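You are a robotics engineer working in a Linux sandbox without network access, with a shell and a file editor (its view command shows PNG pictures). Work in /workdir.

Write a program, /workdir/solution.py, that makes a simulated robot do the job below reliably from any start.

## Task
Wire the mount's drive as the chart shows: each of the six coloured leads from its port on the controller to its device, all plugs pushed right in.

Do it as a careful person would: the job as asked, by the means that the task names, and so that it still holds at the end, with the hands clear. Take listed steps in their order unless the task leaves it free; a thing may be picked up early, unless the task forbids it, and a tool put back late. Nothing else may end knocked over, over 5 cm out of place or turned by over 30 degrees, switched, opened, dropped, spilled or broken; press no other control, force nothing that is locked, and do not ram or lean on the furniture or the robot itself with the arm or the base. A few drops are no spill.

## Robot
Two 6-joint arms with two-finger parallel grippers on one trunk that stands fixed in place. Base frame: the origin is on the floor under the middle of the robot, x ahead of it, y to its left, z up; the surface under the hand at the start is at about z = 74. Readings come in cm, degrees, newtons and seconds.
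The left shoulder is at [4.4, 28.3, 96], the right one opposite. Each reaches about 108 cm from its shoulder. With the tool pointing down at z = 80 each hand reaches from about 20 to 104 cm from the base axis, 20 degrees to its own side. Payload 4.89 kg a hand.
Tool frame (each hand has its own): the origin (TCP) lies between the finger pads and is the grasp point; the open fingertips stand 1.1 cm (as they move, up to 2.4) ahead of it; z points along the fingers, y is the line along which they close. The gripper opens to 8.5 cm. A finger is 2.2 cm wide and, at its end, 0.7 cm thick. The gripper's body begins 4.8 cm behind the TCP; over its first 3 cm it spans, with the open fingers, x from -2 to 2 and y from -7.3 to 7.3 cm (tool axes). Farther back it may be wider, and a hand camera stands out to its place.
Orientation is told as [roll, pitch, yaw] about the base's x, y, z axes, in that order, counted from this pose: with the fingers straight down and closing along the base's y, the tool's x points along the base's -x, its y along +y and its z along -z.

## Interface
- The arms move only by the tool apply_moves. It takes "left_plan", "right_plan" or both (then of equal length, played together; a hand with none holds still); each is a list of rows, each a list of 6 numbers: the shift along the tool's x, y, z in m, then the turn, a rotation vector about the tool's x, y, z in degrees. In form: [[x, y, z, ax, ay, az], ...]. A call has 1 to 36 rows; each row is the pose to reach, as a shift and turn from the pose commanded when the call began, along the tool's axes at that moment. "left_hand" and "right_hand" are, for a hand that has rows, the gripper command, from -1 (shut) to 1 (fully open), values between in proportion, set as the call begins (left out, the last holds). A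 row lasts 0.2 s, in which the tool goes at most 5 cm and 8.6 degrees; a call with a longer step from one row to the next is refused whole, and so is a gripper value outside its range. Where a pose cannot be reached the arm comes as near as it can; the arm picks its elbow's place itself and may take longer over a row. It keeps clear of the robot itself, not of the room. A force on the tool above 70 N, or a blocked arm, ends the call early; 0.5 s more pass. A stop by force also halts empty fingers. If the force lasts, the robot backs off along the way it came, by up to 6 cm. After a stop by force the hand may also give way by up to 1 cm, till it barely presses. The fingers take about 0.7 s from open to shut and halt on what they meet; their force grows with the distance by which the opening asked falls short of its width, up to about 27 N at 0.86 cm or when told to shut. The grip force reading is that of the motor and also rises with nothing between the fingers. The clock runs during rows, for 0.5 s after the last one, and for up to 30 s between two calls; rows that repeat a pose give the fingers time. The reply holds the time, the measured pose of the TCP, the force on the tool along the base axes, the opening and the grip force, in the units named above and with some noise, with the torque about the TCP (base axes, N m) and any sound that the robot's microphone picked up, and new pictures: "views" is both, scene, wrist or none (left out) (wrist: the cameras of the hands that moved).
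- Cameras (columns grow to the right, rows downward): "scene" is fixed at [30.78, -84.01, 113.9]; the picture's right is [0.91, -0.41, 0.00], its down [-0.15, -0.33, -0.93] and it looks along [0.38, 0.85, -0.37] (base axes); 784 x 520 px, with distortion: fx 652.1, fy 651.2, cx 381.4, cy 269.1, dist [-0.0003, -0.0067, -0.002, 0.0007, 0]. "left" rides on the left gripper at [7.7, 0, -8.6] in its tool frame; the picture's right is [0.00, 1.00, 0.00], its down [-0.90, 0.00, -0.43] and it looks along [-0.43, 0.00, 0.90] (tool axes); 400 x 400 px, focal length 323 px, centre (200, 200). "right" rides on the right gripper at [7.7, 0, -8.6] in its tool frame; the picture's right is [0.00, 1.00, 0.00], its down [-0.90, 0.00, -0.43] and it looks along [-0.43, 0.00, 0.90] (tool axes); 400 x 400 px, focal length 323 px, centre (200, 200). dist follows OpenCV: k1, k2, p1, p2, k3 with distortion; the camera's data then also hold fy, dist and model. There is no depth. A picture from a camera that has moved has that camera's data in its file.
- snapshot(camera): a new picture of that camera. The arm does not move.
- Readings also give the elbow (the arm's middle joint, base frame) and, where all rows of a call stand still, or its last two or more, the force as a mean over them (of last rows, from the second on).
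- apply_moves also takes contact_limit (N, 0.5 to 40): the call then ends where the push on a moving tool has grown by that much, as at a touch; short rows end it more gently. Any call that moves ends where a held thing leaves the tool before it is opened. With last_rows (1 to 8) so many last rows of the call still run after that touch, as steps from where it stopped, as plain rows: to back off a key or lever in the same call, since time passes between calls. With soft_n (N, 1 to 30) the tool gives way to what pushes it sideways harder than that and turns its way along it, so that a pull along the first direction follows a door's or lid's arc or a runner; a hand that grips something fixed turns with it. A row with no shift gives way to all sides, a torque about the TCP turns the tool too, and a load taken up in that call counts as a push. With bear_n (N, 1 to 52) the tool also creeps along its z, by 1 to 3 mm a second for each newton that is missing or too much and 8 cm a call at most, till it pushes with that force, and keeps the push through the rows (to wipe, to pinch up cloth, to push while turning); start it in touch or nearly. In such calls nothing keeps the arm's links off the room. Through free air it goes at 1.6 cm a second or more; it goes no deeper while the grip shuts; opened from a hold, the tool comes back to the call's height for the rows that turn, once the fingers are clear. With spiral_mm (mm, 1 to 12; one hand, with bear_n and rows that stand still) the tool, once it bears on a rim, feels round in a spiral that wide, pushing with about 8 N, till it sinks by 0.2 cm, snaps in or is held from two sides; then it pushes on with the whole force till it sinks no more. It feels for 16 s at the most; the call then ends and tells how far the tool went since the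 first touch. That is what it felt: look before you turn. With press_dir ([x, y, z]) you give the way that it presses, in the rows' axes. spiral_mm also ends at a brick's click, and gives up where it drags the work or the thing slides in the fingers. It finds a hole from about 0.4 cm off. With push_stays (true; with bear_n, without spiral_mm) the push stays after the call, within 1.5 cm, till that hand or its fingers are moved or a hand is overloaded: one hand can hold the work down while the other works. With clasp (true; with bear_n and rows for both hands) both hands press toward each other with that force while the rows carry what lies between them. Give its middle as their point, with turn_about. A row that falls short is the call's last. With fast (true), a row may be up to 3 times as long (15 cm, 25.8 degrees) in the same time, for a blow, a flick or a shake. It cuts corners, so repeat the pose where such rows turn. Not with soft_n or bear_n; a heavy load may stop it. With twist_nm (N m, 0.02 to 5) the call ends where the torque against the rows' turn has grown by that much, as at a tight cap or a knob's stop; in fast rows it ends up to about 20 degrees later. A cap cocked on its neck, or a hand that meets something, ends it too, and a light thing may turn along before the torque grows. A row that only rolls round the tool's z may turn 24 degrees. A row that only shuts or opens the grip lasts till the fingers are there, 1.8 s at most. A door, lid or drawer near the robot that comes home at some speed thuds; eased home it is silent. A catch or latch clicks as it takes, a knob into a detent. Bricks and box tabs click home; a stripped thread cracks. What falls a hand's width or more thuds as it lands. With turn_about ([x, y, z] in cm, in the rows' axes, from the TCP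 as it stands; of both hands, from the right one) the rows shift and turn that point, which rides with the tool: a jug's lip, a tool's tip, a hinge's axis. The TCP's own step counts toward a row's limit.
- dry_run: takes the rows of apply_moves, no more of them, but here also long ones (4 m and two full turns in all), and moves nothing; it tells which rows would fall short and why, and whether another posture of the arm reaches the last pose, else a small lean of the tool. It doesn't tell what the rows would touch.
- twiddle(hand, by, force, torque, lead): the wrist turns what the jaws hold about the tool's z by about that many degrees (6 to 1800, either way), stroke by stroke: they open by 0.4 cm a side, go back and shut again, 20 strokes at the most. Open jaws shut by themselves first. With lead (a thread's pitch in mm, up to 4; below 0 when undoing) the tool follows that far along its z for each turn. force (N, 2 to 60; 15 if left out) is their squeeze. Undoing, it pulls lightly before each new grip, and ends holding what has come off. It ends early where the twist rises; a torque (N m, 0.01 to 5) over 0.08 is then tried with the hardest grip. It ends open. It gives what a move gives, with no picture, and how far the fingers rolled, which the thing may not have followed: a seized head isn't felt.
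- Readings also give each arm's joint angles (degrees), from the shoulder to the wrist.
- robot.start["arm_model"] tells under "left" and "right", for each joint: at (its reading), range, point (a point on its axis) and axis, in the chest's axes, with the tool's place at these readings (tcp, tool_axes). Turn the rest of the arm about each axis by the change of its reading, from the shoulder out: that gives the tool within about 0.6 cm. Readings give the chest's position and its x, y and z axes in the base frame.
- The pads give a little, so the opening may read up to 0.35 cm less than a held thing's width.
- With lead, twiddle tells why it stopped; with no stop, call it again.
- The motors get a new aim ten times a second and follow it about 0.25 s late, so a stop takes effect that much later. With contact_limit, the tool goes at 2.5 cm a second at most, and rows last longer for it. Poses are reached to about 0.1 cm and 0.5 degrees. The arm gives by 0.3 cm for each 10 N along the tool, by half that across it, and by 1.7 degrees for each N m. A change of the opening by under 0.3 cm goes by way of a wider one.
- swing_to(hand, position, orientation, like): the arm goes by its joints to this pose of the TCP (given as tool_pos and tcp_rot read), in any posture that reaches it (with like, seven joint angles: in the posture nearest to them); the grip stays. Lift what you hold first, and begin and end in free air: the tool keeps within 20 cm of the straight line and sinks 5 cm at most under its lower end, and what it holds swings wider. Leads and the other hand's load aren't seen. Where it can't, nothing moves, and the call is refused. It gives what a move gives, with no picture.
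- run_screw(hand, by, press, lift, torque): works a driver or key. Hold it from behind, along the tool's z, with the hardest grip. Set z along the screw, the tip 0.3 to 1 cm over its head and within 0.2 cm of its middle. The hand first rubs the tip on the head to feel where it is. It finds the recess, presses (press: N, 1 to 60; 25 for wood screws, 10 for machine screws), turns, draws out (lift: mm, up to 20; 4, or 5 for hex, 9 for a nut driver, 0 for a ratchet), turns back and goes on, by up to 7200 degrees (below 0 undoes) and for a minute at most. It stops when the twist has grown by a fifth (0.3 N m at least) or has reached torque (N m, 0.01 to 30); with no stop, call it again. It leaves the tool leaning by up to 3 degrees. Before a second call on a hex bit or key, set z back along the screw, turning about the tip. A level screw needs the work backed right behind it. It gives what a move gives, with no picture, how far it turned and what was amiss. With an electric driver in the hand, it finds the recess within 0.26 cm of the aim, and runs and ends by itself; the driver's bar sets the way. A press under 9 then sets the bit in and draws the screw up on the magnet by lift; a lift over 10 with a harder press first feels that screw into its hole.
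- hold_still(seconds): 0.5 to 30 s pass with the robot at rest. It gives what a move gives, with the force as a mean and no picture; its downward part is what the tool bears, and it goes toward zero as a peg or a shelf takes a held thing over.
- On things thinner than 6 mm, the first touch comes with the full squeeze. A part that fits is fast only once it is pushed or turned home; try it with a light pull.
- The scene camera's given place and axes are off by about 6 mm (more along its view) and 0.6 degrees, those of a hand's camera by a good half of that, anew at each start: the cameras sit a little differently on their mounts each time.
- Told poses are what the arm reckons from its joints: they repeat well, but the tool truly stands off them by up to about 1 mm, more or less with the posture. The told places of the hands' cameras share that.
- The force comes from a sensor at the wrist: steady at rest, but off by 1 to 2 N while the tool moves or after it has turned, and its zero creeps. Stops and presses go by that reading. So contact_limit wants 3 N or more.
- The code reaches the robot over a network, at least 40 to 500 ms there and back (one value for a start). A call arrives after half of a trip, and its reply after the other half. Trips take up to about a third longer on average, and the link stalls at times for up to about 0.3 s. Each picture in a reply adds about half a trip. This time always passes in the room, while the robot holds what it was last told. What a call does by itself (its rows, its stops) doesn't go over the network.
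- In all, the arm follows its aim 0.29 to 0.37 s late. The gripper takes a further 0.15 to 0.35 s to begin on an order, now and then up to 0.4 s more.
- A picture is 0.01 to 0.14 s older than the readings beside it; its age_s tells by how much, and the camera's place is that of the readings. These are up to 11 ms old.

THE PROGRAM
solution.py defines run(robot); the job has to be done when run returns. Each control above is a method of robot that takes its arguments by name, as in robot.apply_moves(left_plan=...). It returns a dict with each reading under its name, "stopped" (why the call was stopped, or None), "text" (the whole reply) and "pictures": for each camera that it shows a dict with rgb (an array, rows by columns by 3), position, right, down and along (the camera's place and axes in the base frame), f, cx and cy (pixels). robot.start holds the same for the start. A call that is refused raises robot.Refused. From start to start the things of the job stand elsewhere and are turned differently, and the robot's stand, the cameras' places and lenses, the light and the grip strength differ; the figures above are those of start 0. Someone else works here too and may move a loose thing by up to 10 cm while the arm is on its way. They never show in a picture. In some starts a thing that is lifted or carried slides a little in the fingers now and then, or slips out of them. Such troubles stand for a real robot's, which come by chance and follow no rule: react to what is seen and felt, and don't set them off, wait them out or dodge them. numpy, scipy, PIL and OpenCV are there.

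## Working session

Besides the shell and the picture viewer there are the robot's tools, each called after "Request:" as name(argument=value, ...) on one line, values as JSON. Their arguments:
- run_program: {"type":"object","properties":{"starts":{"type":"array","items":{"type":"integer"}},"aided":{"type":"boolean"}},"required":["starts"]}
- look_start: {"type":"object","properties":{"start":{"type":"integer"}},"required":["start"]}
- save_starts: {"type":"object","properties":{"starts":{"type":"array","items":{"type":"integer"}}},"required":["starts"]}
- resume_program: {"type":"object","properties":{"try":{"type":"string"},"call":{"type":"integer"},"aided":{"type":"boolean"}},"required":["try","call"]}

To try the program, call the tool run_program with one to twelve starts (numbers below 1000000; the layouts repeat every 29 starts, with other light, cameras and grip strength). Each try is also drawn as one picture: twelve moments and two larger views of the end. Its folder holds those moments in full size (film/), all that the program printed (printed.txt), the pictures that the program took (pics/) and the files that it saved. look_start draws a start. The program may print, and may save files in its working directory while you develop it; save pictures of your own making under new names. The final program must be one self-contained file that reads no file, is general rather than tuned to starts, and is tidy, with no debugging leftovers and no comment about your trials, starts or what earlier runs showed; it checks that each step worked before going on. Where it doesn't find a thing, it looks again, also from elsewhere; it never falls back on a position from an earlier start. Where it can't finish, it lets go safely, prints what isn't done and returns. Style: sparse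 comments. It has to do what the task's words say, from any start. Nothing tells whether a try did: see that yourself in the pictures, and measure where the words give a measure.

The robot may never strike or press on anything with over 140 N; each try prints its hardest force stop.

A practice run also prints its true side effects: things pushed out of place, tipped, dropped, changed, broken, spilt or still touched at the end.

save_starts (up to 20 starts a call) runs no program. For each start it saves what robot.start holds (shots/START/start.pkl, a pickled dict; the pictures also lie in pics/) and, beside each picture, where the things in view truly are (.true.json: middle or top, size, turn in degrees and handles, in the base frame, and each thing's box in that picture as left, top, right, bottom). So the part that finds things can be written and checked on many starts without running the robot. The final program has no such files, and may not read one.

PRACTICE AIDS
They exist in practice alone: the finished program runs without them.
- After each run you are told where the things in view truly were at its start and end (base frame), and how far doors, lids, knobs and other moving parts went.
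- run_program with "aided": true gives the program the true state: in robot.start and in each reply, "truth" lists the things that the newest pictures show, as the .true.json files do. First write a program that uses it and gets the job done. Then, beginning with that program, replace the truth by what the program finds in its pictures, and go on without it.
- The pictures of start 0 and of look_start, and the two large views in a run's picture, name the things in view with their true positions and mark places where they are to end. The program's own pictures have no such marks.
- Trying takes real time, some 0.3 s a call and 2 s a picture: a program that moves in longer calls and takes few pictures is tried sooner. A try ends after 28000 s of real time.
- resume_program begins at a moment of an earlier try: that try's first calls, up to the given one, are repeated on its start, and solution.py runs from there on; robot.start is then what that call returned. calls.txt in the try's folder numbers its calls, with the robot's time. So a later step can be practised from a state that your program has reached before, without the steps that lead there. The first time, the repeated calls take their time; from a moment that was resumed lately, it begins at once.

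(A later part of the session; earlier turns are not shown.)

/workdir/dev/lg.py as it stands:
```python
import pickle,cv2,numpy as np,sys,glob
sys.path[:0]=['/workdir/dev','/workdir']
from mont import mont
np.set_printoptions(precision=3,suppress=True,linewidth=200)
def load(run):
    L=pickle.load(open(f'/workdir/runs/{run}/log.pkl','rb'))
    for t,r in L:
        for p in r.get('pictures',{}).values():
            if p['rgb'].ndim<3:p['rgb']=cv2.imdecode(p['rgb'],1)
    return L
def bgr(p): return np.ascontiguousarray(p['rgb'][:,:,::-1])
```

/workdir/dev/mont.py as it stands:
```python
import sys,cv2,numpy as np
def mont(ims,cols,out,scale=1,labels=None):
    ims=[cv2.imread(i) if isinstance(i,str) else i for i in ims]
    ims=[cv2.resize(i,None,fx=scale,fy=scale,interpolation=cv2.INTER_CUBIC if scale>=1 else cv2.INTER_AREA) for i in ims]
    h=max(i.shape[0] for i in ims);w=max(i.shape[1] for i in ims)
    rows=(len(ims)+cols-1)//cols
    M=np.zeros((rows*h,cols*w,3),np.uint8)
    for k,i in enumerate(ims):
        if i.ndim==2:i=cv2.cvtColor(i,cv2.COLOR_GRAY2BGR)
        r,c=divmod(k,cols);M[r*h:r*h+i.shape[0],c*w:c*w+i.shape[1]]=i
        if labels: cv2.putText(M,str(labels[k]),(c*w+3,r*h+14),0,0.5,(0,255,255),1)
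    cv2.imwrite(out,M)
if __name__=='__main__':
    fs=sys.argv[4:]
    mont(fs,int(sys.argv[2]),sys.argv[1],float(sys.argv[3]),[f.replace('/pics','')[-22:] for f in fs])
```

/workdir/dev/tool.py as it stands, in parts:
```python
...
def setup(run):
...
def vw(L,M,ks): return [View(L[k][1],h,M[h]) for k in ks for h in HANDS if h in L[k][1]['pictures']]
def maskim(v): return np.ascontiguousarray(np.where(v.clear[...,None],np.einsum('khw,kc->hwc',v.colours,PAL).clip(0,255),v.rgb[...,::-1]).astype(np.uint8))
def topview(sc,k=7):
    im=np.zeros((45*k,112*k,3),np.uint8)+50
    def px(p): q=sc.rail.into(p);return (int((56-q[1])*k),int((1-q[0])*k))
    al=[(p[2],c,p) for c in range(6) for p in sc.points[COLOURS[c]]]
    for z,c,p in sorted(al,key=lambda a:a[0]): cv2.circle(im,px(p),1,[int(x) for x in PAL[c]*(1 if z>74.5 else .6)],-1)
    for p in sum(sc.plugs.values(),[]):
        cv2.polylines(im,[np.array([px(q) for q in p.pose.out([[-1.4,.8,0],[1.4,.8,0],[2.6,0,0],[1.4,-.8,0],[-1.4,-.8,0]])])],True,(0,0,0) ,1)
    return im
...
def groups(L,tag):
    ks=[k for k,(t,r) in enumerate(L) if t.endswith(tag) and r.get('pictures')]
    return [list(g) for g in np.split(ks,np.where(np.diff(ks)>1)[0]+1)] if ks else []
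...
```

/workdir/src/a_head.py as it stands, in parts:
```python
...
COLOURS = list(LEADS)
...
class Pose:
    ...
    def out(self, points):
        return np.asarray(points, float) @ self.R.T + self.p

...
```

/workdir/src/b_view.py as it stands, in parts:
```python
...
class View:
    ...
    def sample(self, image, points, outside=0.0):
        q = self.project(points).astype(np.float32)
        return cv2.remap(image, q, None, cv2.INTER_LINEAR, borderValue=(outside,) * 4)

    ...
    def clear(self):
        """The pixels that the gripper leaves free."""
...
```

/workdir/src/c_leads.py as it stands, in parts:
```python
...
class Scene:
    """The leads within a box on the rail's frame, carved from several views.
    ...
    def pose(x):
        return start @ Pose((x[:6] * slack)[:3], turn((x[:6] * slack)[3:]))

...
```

Request:
run_program(starts=[1,2,3,4,5,9,12,13,17,19,21,24], aided=true)

```text
start 1: the simulator could not run this start; take another

start 2: the program ran to its end; ended at 1854 s after 607 calls; force stops 0; side effects: none; picture: runs/009_start2/film.png
truly, at the start (base frame, cm): red lead middle [70.8, 10.2, 74.3]; red plug middle [82.5, 14.3, 74.7], turned -85.0 degrees; red plug middle [81.5, 8.1, 74.7], turned -81.0 degrees; yellow lead middle [70.4, 29.9, 74.3]; yellow plug middle [82.2, 28.2, 74.7], turned -114.0 degrees; yellow plug middle [79.6, 22.3, 74.7], turned -114.0 degrees; blue lead middle [67.9, -10.2, 74.3]; blue plug middle [79.7, -8.5, 74.7], turned -97.0 degrees; blue plug middle [78.8, -14.9, 74.7], turned -95.0 degrees; green lead middle [70.0, 3.0, 74.4]; green plug middle [81.3, 3.0, 74.7], turned -106.0 degrees; green plug middle [81.1, -2.6, 74.7], turned -105.0 degrees; white lead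 middle [64.3, -33.0, 74.3]; white plug middle [75.9, -34.5, 74.7], turned -113.0 degrees; white plug middle [73.4, -40.4, 74.7], turned -113.0 degrees; purple lead middle [66.2, -18.9, 74.3]
truly, at the end (base frame, cm): red lead middle [78.6, 14.5, 75.7]; red plug middle [88.1, 26.5, 77.4], turned -90.0 degrees; red plug middle [88.1, 2.5, 77.4], turned -90.0 degrees; yellow lead middle [73.5, 14.7, 75.2]; yellow plug middle [88.2, 18.0, 77.4], turned -90.0 degrees; yellow plug middle [77.8, 4.9, 74.8], turned -178.0 degrees; blue lead middle [77.8, 1.5, 75.6]; blue plug middle [88.3, 10.5, 77.4], turned -90.0 degrees; blue plug middle [88.2, -4.3, 77.4], turned -90.0 degrees; green lead middle [77.8, -12.8, 75.8]; green plug middle [88.3, -7.7, 77.4], turned -90.0 degrees; green plug middle [88.3, -22.5, 77.4], turned -90.0 degrees; white lead middle [82.4, -17.2, 76.9]; white plug middle [88.1, -11.1, 77.4], turned -90.0 degrees; white plug middle [88.0, -30.0, 77.4], turned -90.0 degrees; purple lead middle [78.5, -26.3, 75.8]
11

start 3: the simulator could not run this start; take another

start 4: the program ran to its end; ended at 43 s after 18 calls; force stops 0; side effects: none; picture: runs/009_start4/film.png
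truly, at the start (base frame, cm): red lead middle [66.2, 14.2, 74.3]; red plug middle [77.7, 11.9, 74.7], turned -117.0 degrees; red plug middle [74.8, 6.2, 74.7], turned -117.0 degrees; yellow lead middle [55.7, 23.5, 74.3]; yellow plug middle [66.9, 19.5, 74.7], turned -125.0 degrees; yellow plug middle [63.2, 14.3, 74.7], turned -125.0 degrees; blue lead middle [67.6, -11.9, 74.3]; blue plug middle [79.4, -12.6, 74.7], turned -109.0 degrees; blue plug middle [77.4, -18.6, 74.7], turned -109.0 degrees; green lead middle [62.4, -2.7, 74.3]; green plug middle [74.3, -0.9, 74.7], turned -97.0 degrees; green plug middle [73.5, -7.3, 74.7], turned -97.0 degrees; white lead middle [60.5, -48.5, 74.3]; white plug middle [69.1, -40.6, 74.7], turned -63.0 degrees; white plug middle [72.0, -46.3, 74.7], turned -63.0 degrees; purple lead middle [62.6, -29.5, 74.3]
truly, at the end (base frame, cm): red lead middle [66.2, 14.2, 74.3]; yellow lead middle [55.7, 23.5, 74.3]; yellow plug middle [66.9, 19.5, 74.7], turned -125.0 degrees; yellow plug middle [63.2, 14.3, 74.7], turned -125.0 degrees; blue lead middle [67.6, -11.9, 74.3]; blue plug middle [79.4, -12.6, 74.7], turned -109.0 degrees; blue plug middle [77.4, -18.6, 74.7], turned -109.0 degrees; green lead middle [62.4, -2.7, 74.3]; green plug middle [74.3, -0.9, 74.7], turned -97.0 degrees; green plug middle [73.5, -7.3, 74.7], turned -97.0 degrees; white lead middle [60.5, -48.5, 74.3]; white plug middle [69.1, -40.6, 74.7], turned -63.0 degrees; white plug middle [72.0, -46.3, 74.7], turned -63.0 degrees; purple lead middle [62.6, -29.5, 74.3]; purple plug middle [73.1, -23.8, 74.7], turned -77.0 degrees; purple plug middle [74.5, -30.0, 74.7], turned -77.0 degrees
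Traceback (most recent call last):
  File "solution.py", line 1075, in run
    _run(_Rec(robot))
    ~~~~^^^^^^^^^^^^^
  File "solution.py", line 1043, in run
    job.locate_sockets(0)
    ~~~~~~~~~~~~~~~~~~^^^
  File "solution.py", line 712, in locate_sockets
    self.rails = {hand: fit_rail([v for v in views if v.hand == hand], self.rail) for hand in HANDS}
                        ~~~~~~~~^^^^^^^^^^^^^^^^^^^^^^^^^^^^^^^^^^^^^^^^^^^^^^^^^
  File "solution.py", line 372, in fit_rail
    raise Trouble("too few sockets show")
<run_path>.Trouble: too few sockets show

start 5: the simulator could not run this start; take another

start 9: the program ran to its end; ended at 1665 s after 574 calls; force stops 0; side effects: none; picture: runs/009_start9/film.png
truly, at the start (base frame, cm): red lead middle [58.3, 13.9, 75.6]; red plug middle [68.7, 18.4, 74.7], turned -97.0 degrees; red plug middle [67.9, 12.0, 74.7], turned -97.0 degrees; yellow lead middle [49.3, 18.7, 74.3]; yellow plug middle [61.2, 19.4, 74.7], turned -102.0 degrees; yellow plug middle [59.8, 13.1, 74.7], turned -103.0 degrees; blue lead middle [58.3, -15.5, 74.4]; blue plug middle [70.0, -11.8, 74.7], turned -88.0 degrees; blue plug middle [69.4, -18.1, 74.7], turned -86.0 degrees; green lead middle [62.0, -0.1, 74.3]; green plug middle [73.3, 4.0, 74.7], turned -85.0 degrees; green plug middle [73.8, -2.4, 74.7], turned -85.0 degrees; white lead middle [61.0, -41.2, 74.3]; white plug middle [71.7, -36.5, 74.7], turned -82.0 degrees; white plug middle [72.6, -42.9, 74.7], turned -82.0 degrees; purple lead middle [59.3, -22.7, 74.4]
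truly, at the end (base frame, cm): red lead middle [62.3, 25.7, 75.7]; red plug middle [78.1, 26.5, 77.4], turned -90.0 degrees; red plug middle [62.0, 15.3, 75.0], turned -155.0 degrees; yellow lead middle [47.4, 26.1, 74.3]; yellow plug middle [59.1, 24.6, 74.7], turned -105.0 degrees; yellow plug middle [58.0, 22.9, 74.7], turned -92.0 degrees; blue lead middle [67.4, 2.3, 75.6]; blue plug middle [78.2, 10.5, 77.4], turned -90.0 degrees; blue plug middle [78.3, -4.3, 77.4], turned -90.0 degrees; green lead middle [67.8, -12.9, 75.6]; green plug middle [78.3, -7.6, 77.4], turned -91.0 degrees; green plug middle [78.3, -22.4, 77.4], turned -91.0 degrees; white lead middle [61.0, -41.2, 74.3]; white plug middle [71.7, -36.5, 74.7], turned -82.0 degrees; white plug middle [72.6, -42.9, 74.7], turned -82.0 degrees; purple lead middle [68.7, -26.6, 75.7]
7

start 12: the simulator could not run this start; take another

start 13: the program did not end by itself; ended at 157 s after 61 calls; force stops 0; side effects: drive green lead a is still touched; picture: runs/009_start13/film.png
truly, at the start (base frame, cm): red lead middle [64.8, 8.2, 74.3]; red plug middle [76.3, 10.4, 74.7], turned -95.0 degrees; red plug middle [75.8, 4.0, 74.7], turned -95.0 degrees; yellow lead middle [61.9, 17.4, 74.3]; yellow plug middle [70.7, 25.4, 74.7], turned -63.0 degrees; yellow plug middle [73.6, 19.7, 74.7], turned -63.0 degrees; blue lead middle [65.3, -16.7, 74.4]; blue plug middle [76.9, -13.8, 74.7], turned -92.0 degrees; blue plug middle [76.6, -20.2, 74.7], turned -92.0 degrees; green lead middle [61.5, -3.3, 74.3]; green plug middle [73.4, -2.1, 74.7], turned -100.0 degrees; green plug middle [72.3, -8.4, 74.7], turned -100.0 degrees; white lead middle [57.6,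 -33.8, 74.3]; white plug middle [68.5, -29.7, 74.7], turned -85.0 degrees; white plug middle [69.1, -36.1, 74.7], turned -85.0 degrees; purple lead middle [55.4, -19.6, 74.3]
truly, at the end (base frame, cm): red lead middle [64.8, 8.2, 74.3]; red plug middle [76.3, 10.4, 74.7], turned -95.0 degrees; red plug middle [75.8, 4.0, 74.7], turned -95.0 degrees; yellow lead middle [61.9, 17.4, 74.3]; yellow plug middle [70.7, 25.4, 74.7], turned -63.0 degrees; yellow plug middle [73.6, 19.7, 74.7], turned -63.0 degrees; blue lead middle [65.3, -16.7, 74.4]; blue plug middle [76.9, -13.8, 74.7], turned -92.0 degrees; blue plug middle [76.6, -20.2, 74.7], turned -92.0 degrees; green lead middle [71.4, -20.7, 76.1]; green plug middle [81.5, -12.7, 77.4], turned -90.0 degrees; green plug middle [83.3, -27.5, 77.4], turned -90.0 degrees; white lead middle [57.6, -33.8, 74.3]; white plug middle [68.5, -29.7, 74.7], turned -85.0 degrees; white plug middle [69.1, -36.1, 74.7], turned -85.0 degrees; purple lead middle [55.6, -19.4, 74.3]

start 17: the program ran to its end; ended at 2046 s after 630 calls; force stops 0; side effects: none; picture: runs/009_start17/film.png
truly, at the start (base frame, cm): red lead middle [56.0, 9.5, 74.5]; red plug middle [65.4, 16.7, 74.8], turned -67.0 degrees; red plug middle [67.6, 10.2, 74.7], turned -71.0 degrees; yellow lead middle [60.9, 28.2, 74.3]; yellow plug middle [72.7, 29.9, 74.7], turned -97.0 degrees; yellow plug middle [71.9, 23.6, 74.7], turned -97.0 degrees; blue lead middle [63.4, -12.9, 74.3]; blue plug middle [74.4, -8.4, 74.7], turned -83.0 degrees; blue plug middle [75.2, -14.7, 74.7], turned -83.0 degrees; green lead middle [63.2, 10.1, 74.4]; green plug middle [75.0, 11.2, 74.7], turned -98.0 degrees; green plug middle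 [74.1, 4.9, 74.7], turned -97.0 degrees; white lead middle [51.1, -36.8, 74.3]; white plug middle [61.4, -31.2, 74.7], turned -77.0 degrees; white plug middle [62.8, -37.5, 74.7], turned -77.0 degrees; purple lead middle [57.0, -28.2, 74.3]
truly, at the end (base frame, cm): red lead middle [71.9, 11.8, 75.6]; red plug middle [78.1, 26.5, 77.4], turned -89.0 degrees; yellow lead middle [67.1, 15.6, 74.7]; yellow plug middle [78.2, 18.0, 77.3], turned -89.0 degrees; yellow plug middle [73.7, 23.5, 74.7], turned -34.0 degrees; green plug middle [78.2, -22.4, 77.4], turned -91.0 degrees; white lead middle [51.1, -36.8, 74.3]; white plug middle [61.4, -31.2, 74.7], turned -77.0 degrees; white plug middle [62.8, -37.5, 74.7], turned -77.0 degrees; purple lead middle [57.0, -28.2, 74.3]; purple plug middle [69.1, -28.0, 74.7], turned -70.0 degrees
6

start 19: the program ran to its end; ended at 1348 s after 424 calls; force stops 0; side effects: none; picture: runs/009_start19/film.png
truly, at the start (base frame, cm): red lead middle [62.3, 1.4, 74.3]; red plug middle [71.8, 8.4, 74.7], turned -65.0 degrees; red plug middle [72.2, 5.8, 74.7], turned -48.0 degrees; yellow lead middle [73.1, 28.0, 74.3]; yellow plug middle [85.0, 27.7, 74.7], turned -107.0 degrees; yellow plug middle [83.1, 21.6, 74.7], turned -107.0 degrees; blue lead middle [68.4, -19.1, 74.3]; blue plug middle [77.9, -12.0, 74.7], turned -69.0 degrees; blue plug middle [80.2, -18.0, 74.7], turned -70.0 degrees; green lead middle [73.0, -3.0, 74.3]; green plug middle [84.0, 1.5, 74.7], turned -84.0 degrees; green plug middle [84.9, -4.9, 74.7], turned -83.0 degrees; white lead middle [64.1, -44.0, 74.3]; white plug middle [73.5, -37.0, 74.7], turned -69.0 degrees; white plug middle [75.8, -42.9, 74.7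], turned -69.0 degrees; purple lead middle [70.9, -21.8, 74.4]
truly, at the end (base frame, cm): red lead middle [78.8, 9.9, 75.9]; red plug middle [88.1, 21.5, 77.4], turned -90.0 degrees; red plug middle [88.1, -2.5, 77.4], turned -90.0 degrees; yellow lead middle [77.7, 3.5, 75.6]; yellow plug middle [88.2, 13.0, 77.3], turned -90.0 degrees; yellow plug middle [88.3, -5.9, 77.4], turned -90.0 degrees; blue lead middle [78.3, -4.9, 75.7]; blue plug middle [88.2, 5.5, 77.3], turned -89.0 degrees; blue plug middle [88.2, -9.3, 77.4], turned -89.0 degrees; green lead middle [77.4, -19.1, 75.6]; green plug middle [88.3, -12.6, 77.4], turned -91.0 degrees; green plug middle [88.3, -27.5, 77.4], turned -90.0 degrees; white lead middle [77.7, -25.4, 75.7]; white plug middle [88.1, -16.0, 77.4], turned -90.0 degrees; white plug middle [88.1, -35.0, 77.3], turned -90.0 degrees; purple lead middle [78.6, -31.3, 75.7]
12

start 21: the program ran to its end; ended at 1599 s after 496 calls; force stops 0; side effects: none; picture: runs/009_start21/film.png
truly, at the start (base frame, cm): red lead middle [52.5, 4.9, 74.4]; red plug middle [64.4, 4.0, 74.8], turned -116.0 degrees; red plug middle [62.2, -0.6, 74.7], turned -99.0 degrees; yellow lead middle [62.8, 11.5, 74.4]; yellow plug middle [72.2, 19.1, 74.7], turned -69.0 degrees; yellow plug middle [74.4, 13.1, 74.7], turned -68.0 degrees; blue lead middle [60.6, -14.3, 74.3]; blue plug middle [71.8, -10.2, 74.7], turned -85.0 degrees; blue plug middle [72.3, -16.6, 74.7], turned -85.0 degrees; green lead middle [58.6, -1.0, 74.3]; green plug middle [70.5, 0.0, 74.7], turned -101.0 degrees; green plug middle [69.3, -6.4, 74.7], turned -101.0 degrees; white lead middle [54.6, -38.8, 74.3]; white plug middle [65.4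, -34.2, 74.7], turned -83.0 degrees; white plug middle [66.2, -40.5, 74.7], turned -83.0 degrees; purple lead middle [57.2, -28.6, 74.3]
truly, at the end (base frame, cm): red lead middle [68.7, 13.6, 75.8]; red plug middle [78.0, 26.5, 77.4], turned -89.0 degrees; red plug middle [78.1, 2.5, 77.4], turned -90.0 degrees; yellow lead middle [65.8, 14.4, 75.0]; yellow plug middle [78.2, 18.0, 77.4], turned -90.0 degrees; yellow plug middle [75.4, 13.0, 74.7], turned -67.0 degrees; blue lead middle [68.7, 6.1, 76.1]; blue plug middle [78.2, 10.5, 77.4], turned -90.0 degrees; blue plug middle [78.2, -4.3, 77.4], turned -90.0 degrees; green lead middle [73.8, -12.3, 78.4]; green plug middle [78.3, -7.7, 77.4], turned -91.0 degrees; green plug middle [78.3, -22.5, 77.4], turned -91.0 degrees; white lead middle [67.8, -20.5, 75.7]; white plug middle [78.1, -11.1, 77.4], turned -90.0 degrees; white plug middle [78.0, -30.0, 77.4], turned -90.0 degrees; purple lead middle [68.6, -26.5, 75.7]
11

start 24: the program ran to its end; ended at 42 s after 18 calls; force stops 0; side effects: none; picture: runs/009_start24/film.png
truly, at the start (base frame, cm): red lead middle [65.8, 15.3, 74.3]; red plug middle [77.4, 17.1, 74.7], turned -97.0 degrees; red plug middle [76.6, 10.7, 74.7], turned -97.0 degrees; yellow lead middle [65.4, 25.6, 74.3]; yellow plug middle [77.1, 27.8, 74.7], turned -95.0 degrees; yellow plug middle [76.6, 21.4, 74.7], turned -95.0 degrees; blue lead middle [61.3, -15.0, 74.3]; blue plug middle [71.1, -8.2, 74.7], turned -73.0 degrees; blue plug middle [73.0, -14.2, 74.7], turned -68.0 degrees; green lead middle [68.3, -8.8, 74.4]; green plug middle [75.8, 0.1, 74.7], turned -59.0 degrees; green plug middle [79.9, -5.1, 74.7], turned -56.0 degrees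; white lead middle [62.5, -33.2, 74.3]; white plug middle [74.2, -32.4, 74.7], turned -102.0 degrees; white plug middle [72.9, -38.6, 74.7], turned -102.0 degrees; purple lead middle [66.8, -17.5, 74.5]
truly, at the end (base frame, cm): red lead middle [65.8, 15.3, 74.3]; blue lead middle [61.3, -15.0, 74.3]; green lead middle [68.3, -8.8, 74.4]; green plug middle [75.8, 0.1, 74.7], turned -59.0 degrees; green plug middle [79.9, -5.1, 74.7], turned -56.0 degrees; white lead middle [62.5, -33.2, 74.3]; white plug middle [74.2, -32.4, 74.7], turned -102.0 degrees; purple lead middle [66.8, -17.5, 74.5]; wiring chart middle [103.7, -4.4, 87.3], turned -90.0 degrees
Traceback (most recent call last):
  File "solution.py", line 1075, in run
    _run(_Rec(robot))
    ~~~~^^^^^^^^^^^^^
  File "solution.py", line 1043, in run
    job.locate_sockets(0)
    ~~~~~~~~~~~~~~~~~~^^^
  File "solution.py", line 712, in locate_sockets
    self.rails = {hand: fit_rail([v for v in views if v.hand == hand], self.rail) for hand in HANDS}
                        ~~~~~~~~^^^^^^^^^^^^^^^^^^^^^^^^^^^^^^^^^^^^^^^^^^^^^^^^^
  File "solution.py", line 372, in fit_rail
    raise Trouble("too few sockets show")
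<run_path>.Trouble: too few sockets show
```

```bash
cd /workdir; ls runs | grep 009; ls -la runs/009_start13 runs/009_start1 2>&1 | head -30; tail -3 runs/009_start13/calls.txt | cut -c1-200; cat runs/009_start13/printed.txt; grep -h real runs/009_*/log.txt; grep -hE "rough|mount|rail " runs/009_start{4,24}/log.txt | cut -c1-150; free -m; dmesg 2>/dev/null | tail -5; cat /sys/fs/cgroup/memory.events /sys/fs/cgroup/memory.max /sys/fs/cgroup/memory.peak 2>/dev/null
```

```text
009_start1
009_start12
009_start13
009_start17
009_start19
009_start2
009_start21
009_start24
009_start3
009_start4
009_start5
009_start9
runs/009_start1:
total 112
drwxr-xr-x  4 agent agent  4096 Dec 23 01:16 .
drwxr-xr-x 25 agent agent  4096 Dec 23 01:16 ..
drwxr-xr-x  2 agent agent 20480 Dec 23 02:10 .link
drwxr-xr-x  2 agent agent 24576 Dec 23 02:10 pics
-rw-r--r--  1 agent agent     0 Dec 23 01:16 printed.txt
-rw-r--r--  1 agent agent 54027 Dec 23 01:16 solution.py

runs/009_start13:
total 1468
drwxr-xr-x  4 agent agent    4096 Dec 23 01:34 .
drwxr-xr-x 25 agent agent    4096 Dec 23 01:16 ..
-rw-r--r--  1 agent agent    1352 Jan  1  1970 calls.txt
drwxr-xr-x  2 agent agent    4096 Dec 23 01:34 film
-rw-r--r--  1 agent agent 1422086 Jan  1  1970 film.png
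drwxr-xr-x  2 agent agent    4096 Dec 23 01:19 pics
-rw-r--r--  1 agent agent       0 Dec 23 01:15 printed.txt
-rw-r--r--  1 agent agent   54027 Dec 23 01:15 solution.py
59 144.3 s apply_moves
60 155.4 s apply_moves
61 157.1 s apply_moves
[630] real 4757.414 cpu 346.112
[424] real 3837.175 cpu 242.299
[607] real 4458.255 cpu 285.638
[496] real 4083.702 cpu 287.197
[18] real 59.814 cpu 3.132
[18] real 53.039 cpu 3.058
[574] real 4229.447 cpu 290.326
[3] rough [ 85.08 -10.77  74.  ] 1.000 0.754
[13] mount left [ 7.41 -0.13 -8.22 -0.04 -0.17 -0.33] 2766 0.136 0.130
[13] mount right [ 7.94 -0.13 -9.05  0.35 -0.01  0.23] 2459 0.117 0.100
[18] rail left [ 84.41 -11.    74.03] [0.01 0.   0.  ] [-0.66 -0.23  0.03] 12 0.164 0.337
[3] rough [84.99 -5.77 74.  ] 1.000 0.750
[13] mount left [ 7.69 -0.   -8.75  0.03 -0.38  0.3 ] 3337 0.132 0.064
[13] mount right [ 7.79  0.06 -8.3   0.13  0.04 -0.18] 1803 0.152 0.098
[18] rail left [84.46 -5.99 73.99] [-0.01 -0.    0.04] [-0.53 -0.22 -0.01] 12 0.078 0.320
               total        used        free      shared  buff/cache   available
Mem:            3984         366        3204          13         643        3618
Swap:              0           0           0
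```

```bash
cd /workdir; for s in 2 9 17 19 21; do echo "== $s"; grep -E "TROUBLE|haul |cable|missing|gone|push False|stopped" runs/009_start$s/log.txt | sed 's/; the commanded.*//; s/the force on the tool changed by as much as was asked/FORCE/' | cut -c1-130 | head -14; done
```

```text
== 2
[108] haul blue 0.800 6 36 [[-12.3, 1.7, 2.5], [-22.3, 2.7, 2.5], [-14.5, 1.6, 0.7]]
[112] cable 0.320
[177] haul red 0.466 2 36 [[-10.2, 17.0, 2.5], [-15.6, 21.6, 2.5], [-12.3, 18.7, 0.7]]
[181] cable 0.320
[249] haul yellow 0.549 2 17 [[-14.3, 28.4, 2.5], [-21.0, 26.4, 2.5], [-16.7, 27.3, 0.7]]
[253] cable 0.320
[273] TROUBLE the yellow plug lay on its side
[290] TROUBLE the yellow plug lay on its side
[301] haul yellow 0.912 2 4 [[-19.2, 11.3, 2.5], [-23.0, 10.0, 2.5], [-19.1, 12.1, 0.7]]
[305] cable 0.320
[325] TROUBLE the yellow plug lay on its side
[342] TROUBLE the yellow plug lay on its side
[348] missing ['yellow']
[390] missing ['yellow']
== 9
[112] haul blue 3.108 5 36 [[-9.5, -8.8, 2.5], [-9.0, 1.1, 2.5], [-6.9, -5.4, 0.7]]
[116] cable 0.330
[130] haul blue 1.791 5 36 [[-10.0, 0.4, 3.8], [-10.2, 10.4, 3.8], [-7.8, 3.9, 0.7]]
[134] cable 0.330
[148] haul blue 1.839 4 36 [[-12.7, 5.7, 2.5], [-22.5, 7.4, 2.5], [-17.5, 4.3, 0.7]]
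[152] cable 0.330
[166] haul blue 1.999 3 19 [[-20.3, 6.5, 2.5], [-27.1, 7.7, 2.5], [-22.9, 4.9, 0.7]]
[170] cable 0.330
[186]    ! pick/lower_onto stopped in row 9 (right hand): FORCE
[187] TROUBLE the fingers met something on their way down
[200]    ! pick/lower_onto stopped in row 8 (right hand): FORCE
[201] TROUBLE the fingers met something on their way down
[214]    ! pick/lower_onto stopped in row 9 (right hand): FORCE
[215] TROUBLE the fingers met something on their way down
== 17
[85] haul red 0.300 2 36 [[-14.9, 0.0, 2.5], [-16.3, -3.7, 2.5], [-14.7, 0.4, 0.7]]
[89] cable 0.240
[127] haul red 2.391 14 36 [[-7.9, 10.4, 3.6], [-9.1, 24.3, 3.6], [-7.8, 8.4, 0.7]]
[131] cable 0.240
[132]    ! free/haul stopped in row 9 (left hand): FORCE
[140] missing ['red']
[158] haul red 0.873 5 30 [[-12.8, 6.9, 2.5], [-18.2, 15.3, 2.5], [-13.7, 9.5, 0.7]]
[162] cable 0.240
[163]    ! free/haul stopped in row 4 (left hand): FORCE
[176] haul red 0.497 2 36 [[-12.1, 5.2, 2.8], [-16.8, 10.4, 2.8], [-13.9, 7.1, 0.7]]
[180] cable 0.380
[181]    ! free/haul stopped in row 4 (right hand): FORCE
[198]    ! plug_in/carry stopped in row 13 (left hand): FORCE
[201] TROUBLE the lead caught on its way
== 19
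[168] haul yellow 0.450 2 20 [[-7.1, 29.0, 2.5], [-10.6, 22.9, 2.5], [-8.7, 26.8, 0.7]]
[172] cable 0.270
[267] haul white 0.300 2 14 [[-20.0, -27.5, 2.5], [-23.8, -29.0, 2.5], [-19.7, -27.4, 0.7]]
[271] cable 0.300
[334] haul red 0.300 2 12 [[-21.6, 17.6, 2.5], [-25.3, 16.0, 2.5], [-21.3, 17.8, 0.7]]
[338] cable 0.270
[371] missing ['red']
[384] haul red 0.450 2 36 [[-22.5, 15.4, 2.5], [-26.3, 21.3, 2.5], [-23.4, 18.1, 0.7]]
[388] cable 0.300
== 21
[104] missing ['red']
[230] TROUBLE the yellow lead cannot be drawn free
[241] TROUBLE the yellow lead cannot be drawn free
[252] TROUBLE the yellow lead cannot be drawn free
[263] TROUBLE the yellow lead cannot be drawn free
[352] haul white 0.300 2 36 [[-18.0, -27.0, 2.5], [-22.0, -27.4, 2.5], [-17.6, -27.2, 0.7]]
[356] cable 0.300
[396] TROUBLE the yellow lead cannot be drawn free
[407] TROUBLE the yellow lead cannot be drawn free
[418] TROUBLE the yellow lead cannot be drawn free
[429] TROUBLE the yellow lead cannot be drawn free
[440] TROUBLE the yellow lead cannot be drawn free
[451] TROUBLE the yellow lead cannot be drawn free
[462] TROUBLE the yellow lead cannot be drawn free
```

```bash
cd /workdir; for s in 1 3 5 12 13; do ls -lt --time-style=full-iso runs/009_start$s/pics | sed -n 2p; done; du -sh runs; cd dev; cat > tv.py <<'E'
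from tool import *
import resource
ims=[];lab=[]
for a in sys.argv[1:]:
    run,ks=a.split(':');L,M,RL=setup(run);G=groups(L,'survey')
    for k in map(int,ks.split(',')):
        g=[g for g in G if g[0]<=k][-1][-13:]
        t0=time.time();sc=Scene(vw(L,M,g),RL['left'],(-36,-50),(0,50),.25);ims.append(topview(sc)[:36*7]);lab.append(f'{run} {g[0]}-{g[-1]}')
print(time.time()-t0,resource.getrusage(0).ru_maxrss)
mont(ims,2,'../v/b.png',1,lab)
E
python3 tv.py 009_start2:108,249,273,348 009_start9:112,148,186,560 009_start17:85,127,158,198 009_start19:168,267 009_start21:230,352
```

```text
-rw-r--r-- 1 agent agent    192 1970-01-01 00:00:00.000000000 +0000 000_left.json
-rw-r--r-- 1 agent agent    192 1970-01-01 00:00:00.000000000 +0000 000_left.json
-rw-r--r-- 1 agent agent    194 1970-01-01 00:00:00.000000000 +0000 000_left.json
-rw-r--r-- 1 agent agent    193 1970-01-01 00:00:00.000000000 +0000 000_left.json
-rw-r--r-- 1 agent agent    192 1970-01-01 00:00:00.000000000 +0000 000_left.json
1.9G	runs
1.6464917659759521 1162308
```

View /workdir/v/b.png

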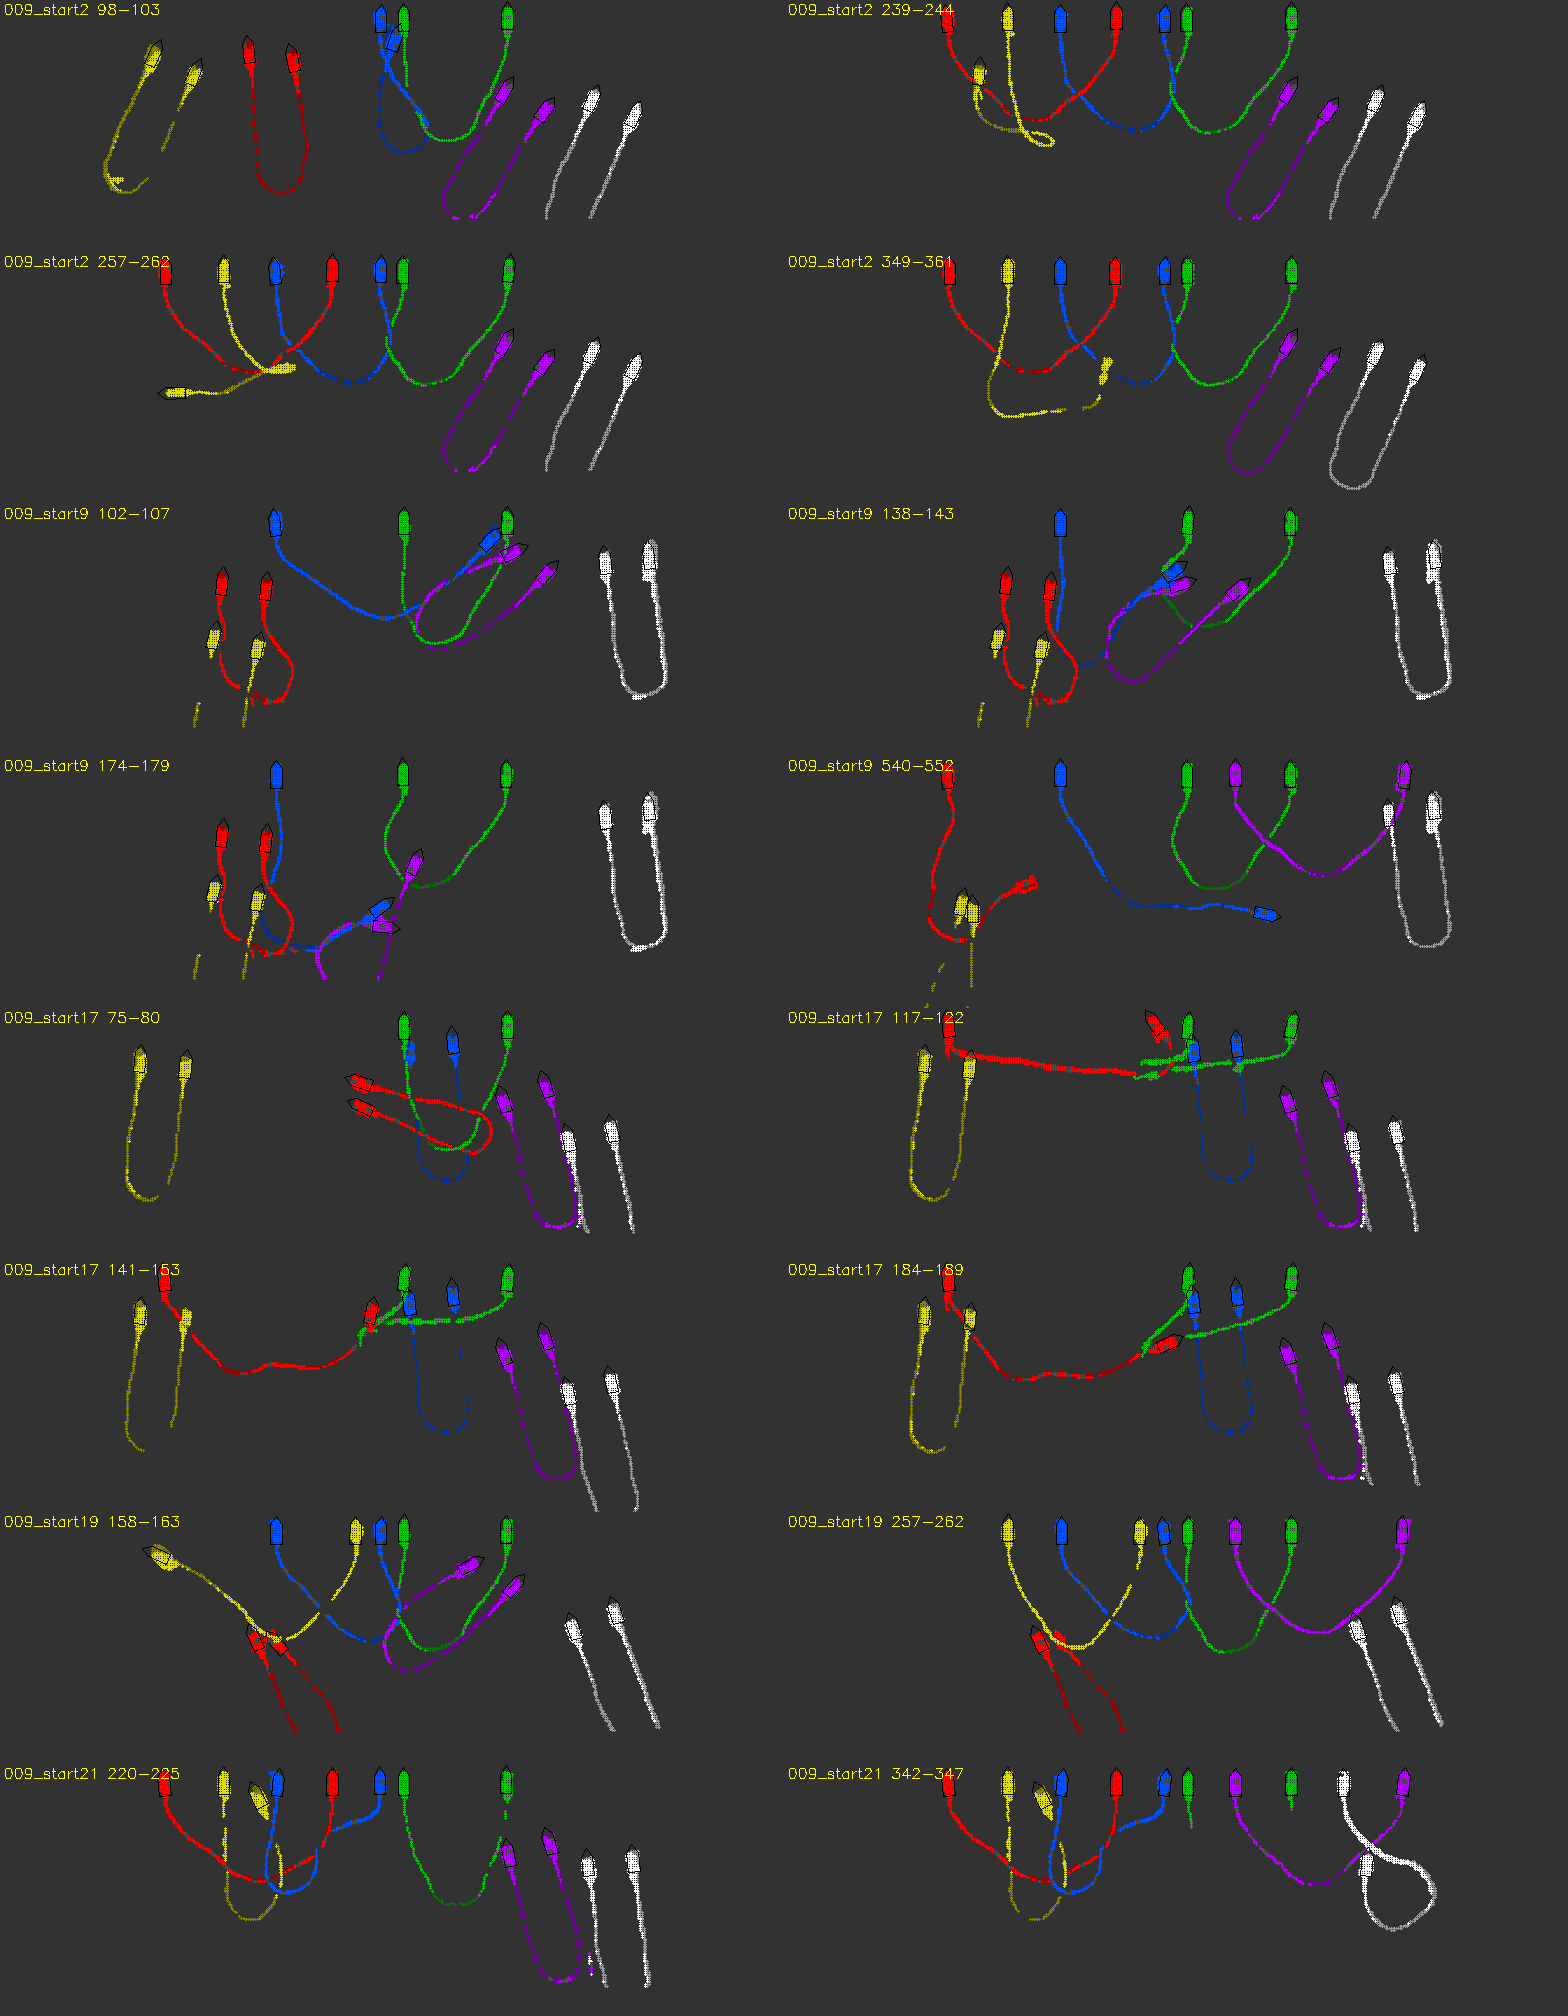

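```bash
cd /workdir/dev; python3 - <<'E'
import re
s=open('lg.py').read()
s=s.replace('''        for p in r.get('pictures',{}).values():
            if p['rgb'].ndim<3:p['rgb']=cv2.imdecode(p['rgb'],1)
''','''        r['pictures']={c:Lazy(p) for c,p in r.get('pictures',{}).items()}
''').replace('''    L=pickle.load(open(f'/workdir/runs/{run}/log.pkl','rb'))
''','''    f=open(f'/workdir/runs/{run}/log.pkl','rb');L=[]
    try:
        while 1: L+=pickle.load(f)
    except Exception: pass
''').replace("def load",'''class Lazy(dict):
    def __getitem__(s,k):
        v=dict.__getitem__(s,k)
        return cv2.imdecode(v,1) if k=='rgb' and v.ndim<3 else v
def load''')
open('lg.py','w').write(s)
E
python3 - <<'E'
from tool import *
ims=[]
for run in ['008_start0']+[f'009_start{s}' for s in (2,9,17,19,21)]+['007_start3','007_start5']:
    L,M,RL=setup(run);g=groups(L,'survey')[0];V=vw(L,M,g)
    sc=Scene(V,RL['left'],(-36,-50),(0,50),.25)
    o=[]
    for c in COLOURS:
        P=np.array([p.pose.out([[x,0,.3] for x in(-.6,0,.6)]) for p in sc.plugs[c]])
        x=np.vstack([v.sample(v.logs,P)[v.sample(v.clear.astype(np.float32),P)>.99] for v in V])
        o.append(np.exp(np.median(x,0)).round(2))
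    print(run,*o,np.median(V[0].rgb[:150].reshape(-1,3),0))
    if run in('009_start9','009_start17','009_start21'):
        for v in (V[4],V[9]): ims+=[v.rgb[...,::-1].copy(),maskim(v)]
mont(ims,4,'../v/a.png')
import cProfile,pstats
pr=cProfile.Profile();pr.enable();Scene(vw(L,M,g),RL['left'],(-36,-50),(0,50),.25);pr.disable();pstats.Stats(pr).sort_stats('cumtime').print_stats('solution',8)
E
```

```text
008_start0 [1.07 0.38 0.45] [1.1  1.13 0.22] [0.23 0.45 1.08] [0.25 0.66 0.47] [1.31 1.6  2.11] [0.68 0.47 1.59] [146. 116.  83.]
009_start2 [1.31 0.47 0.58] [1.57 1.61 0.31] [0.36 0.74 2.06] [0.37 1.13 0.87] [1.2  1.48 1.87] [0.8  0.55 1.87] [86. 69. 46.]
009_start9 [1.14 0.41 0.49] [1.52 1.57 0.5 ] [0.31 0.6  1.59] [0.26 0.7  0.51] [1.05 1.29 1.54] [0.76 0.52 1.77] [141. 115.  87.]
009_start17 [1.11 0.4  0.47] [1.36 1.4  0.3 ] [0.25 0.51 1.28] [0.26 0.68 0.5 ] [1.28 1.57 2.01] [0.73 0.5  1.72] [134. 105.  77.]
009_start19 [0.97 0.41 0.51] [1.56 1.59 0.35] [0.36 0.76 2.11] [0.37 1.16 0.91] [1.16 1.43 1.78] [0.78 0.54 1.82] [88.  71.  50.5]
009_start21 [1.01 0.39 0.45] [1.11 1.14 0.22] [0.28 0.56 1.38] [0.28 0.78 0.56] [1.12 1.38 1.63] [0.78 0.53 1.82] [133. 106.  73.]
007_start3 [1.03 0.4  0.42] [1.4  1.44 0.23] [0.36 0.73 2.07] [0.36 1.04 0.8 ] [1.28 1.58 2.09] [0.84 0.57 2.  ] [84. 64. 37.]
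007_start5 [0.86 0.35 0.39] [1.22 1.24 0.22] [0.31 0.6  1.51] [0.29 0.77 0.58] [1.22 1.49 1.83] [0.74 0.52 1.71] [111.  86.  57.]
         22538 function calls (22530 primitive calls) in 1.245 seconds

   Ordered by: cumulative time
   List reduced from 204 to 25 due to restriction <'solution'>
   List reduced from 25 to 8 due to restriction <8>

   ncalls  tottime  percall  cumtime  percall filename:lineno(function)
        1    0.015    0.015    1.221    1.221 /workdir/solution.py:402(__init__)
        7    0.049    0.007    0.503    0.072 /workdir/solution.py:428(carve)
       12    0.023    0.002    0.477    0.040 /workdir/solution.py:450(match_plug)
      192    0.001    0.000    0.366    0.002 /workdir/solution.py:165(sample)
      240    0.200    0.001    0.315    0.001 /workdir/solution.py:157(project)
        8    0.068    0.008    0.206    0.026 /workdir/solution.py:199(colours)
      356    0.122    0.000    0.122    0.000 /workdir/solution.py:96(into)
      104    0.064    0.001    0.090    0.001 /workdir/solution.py:174(before)
```

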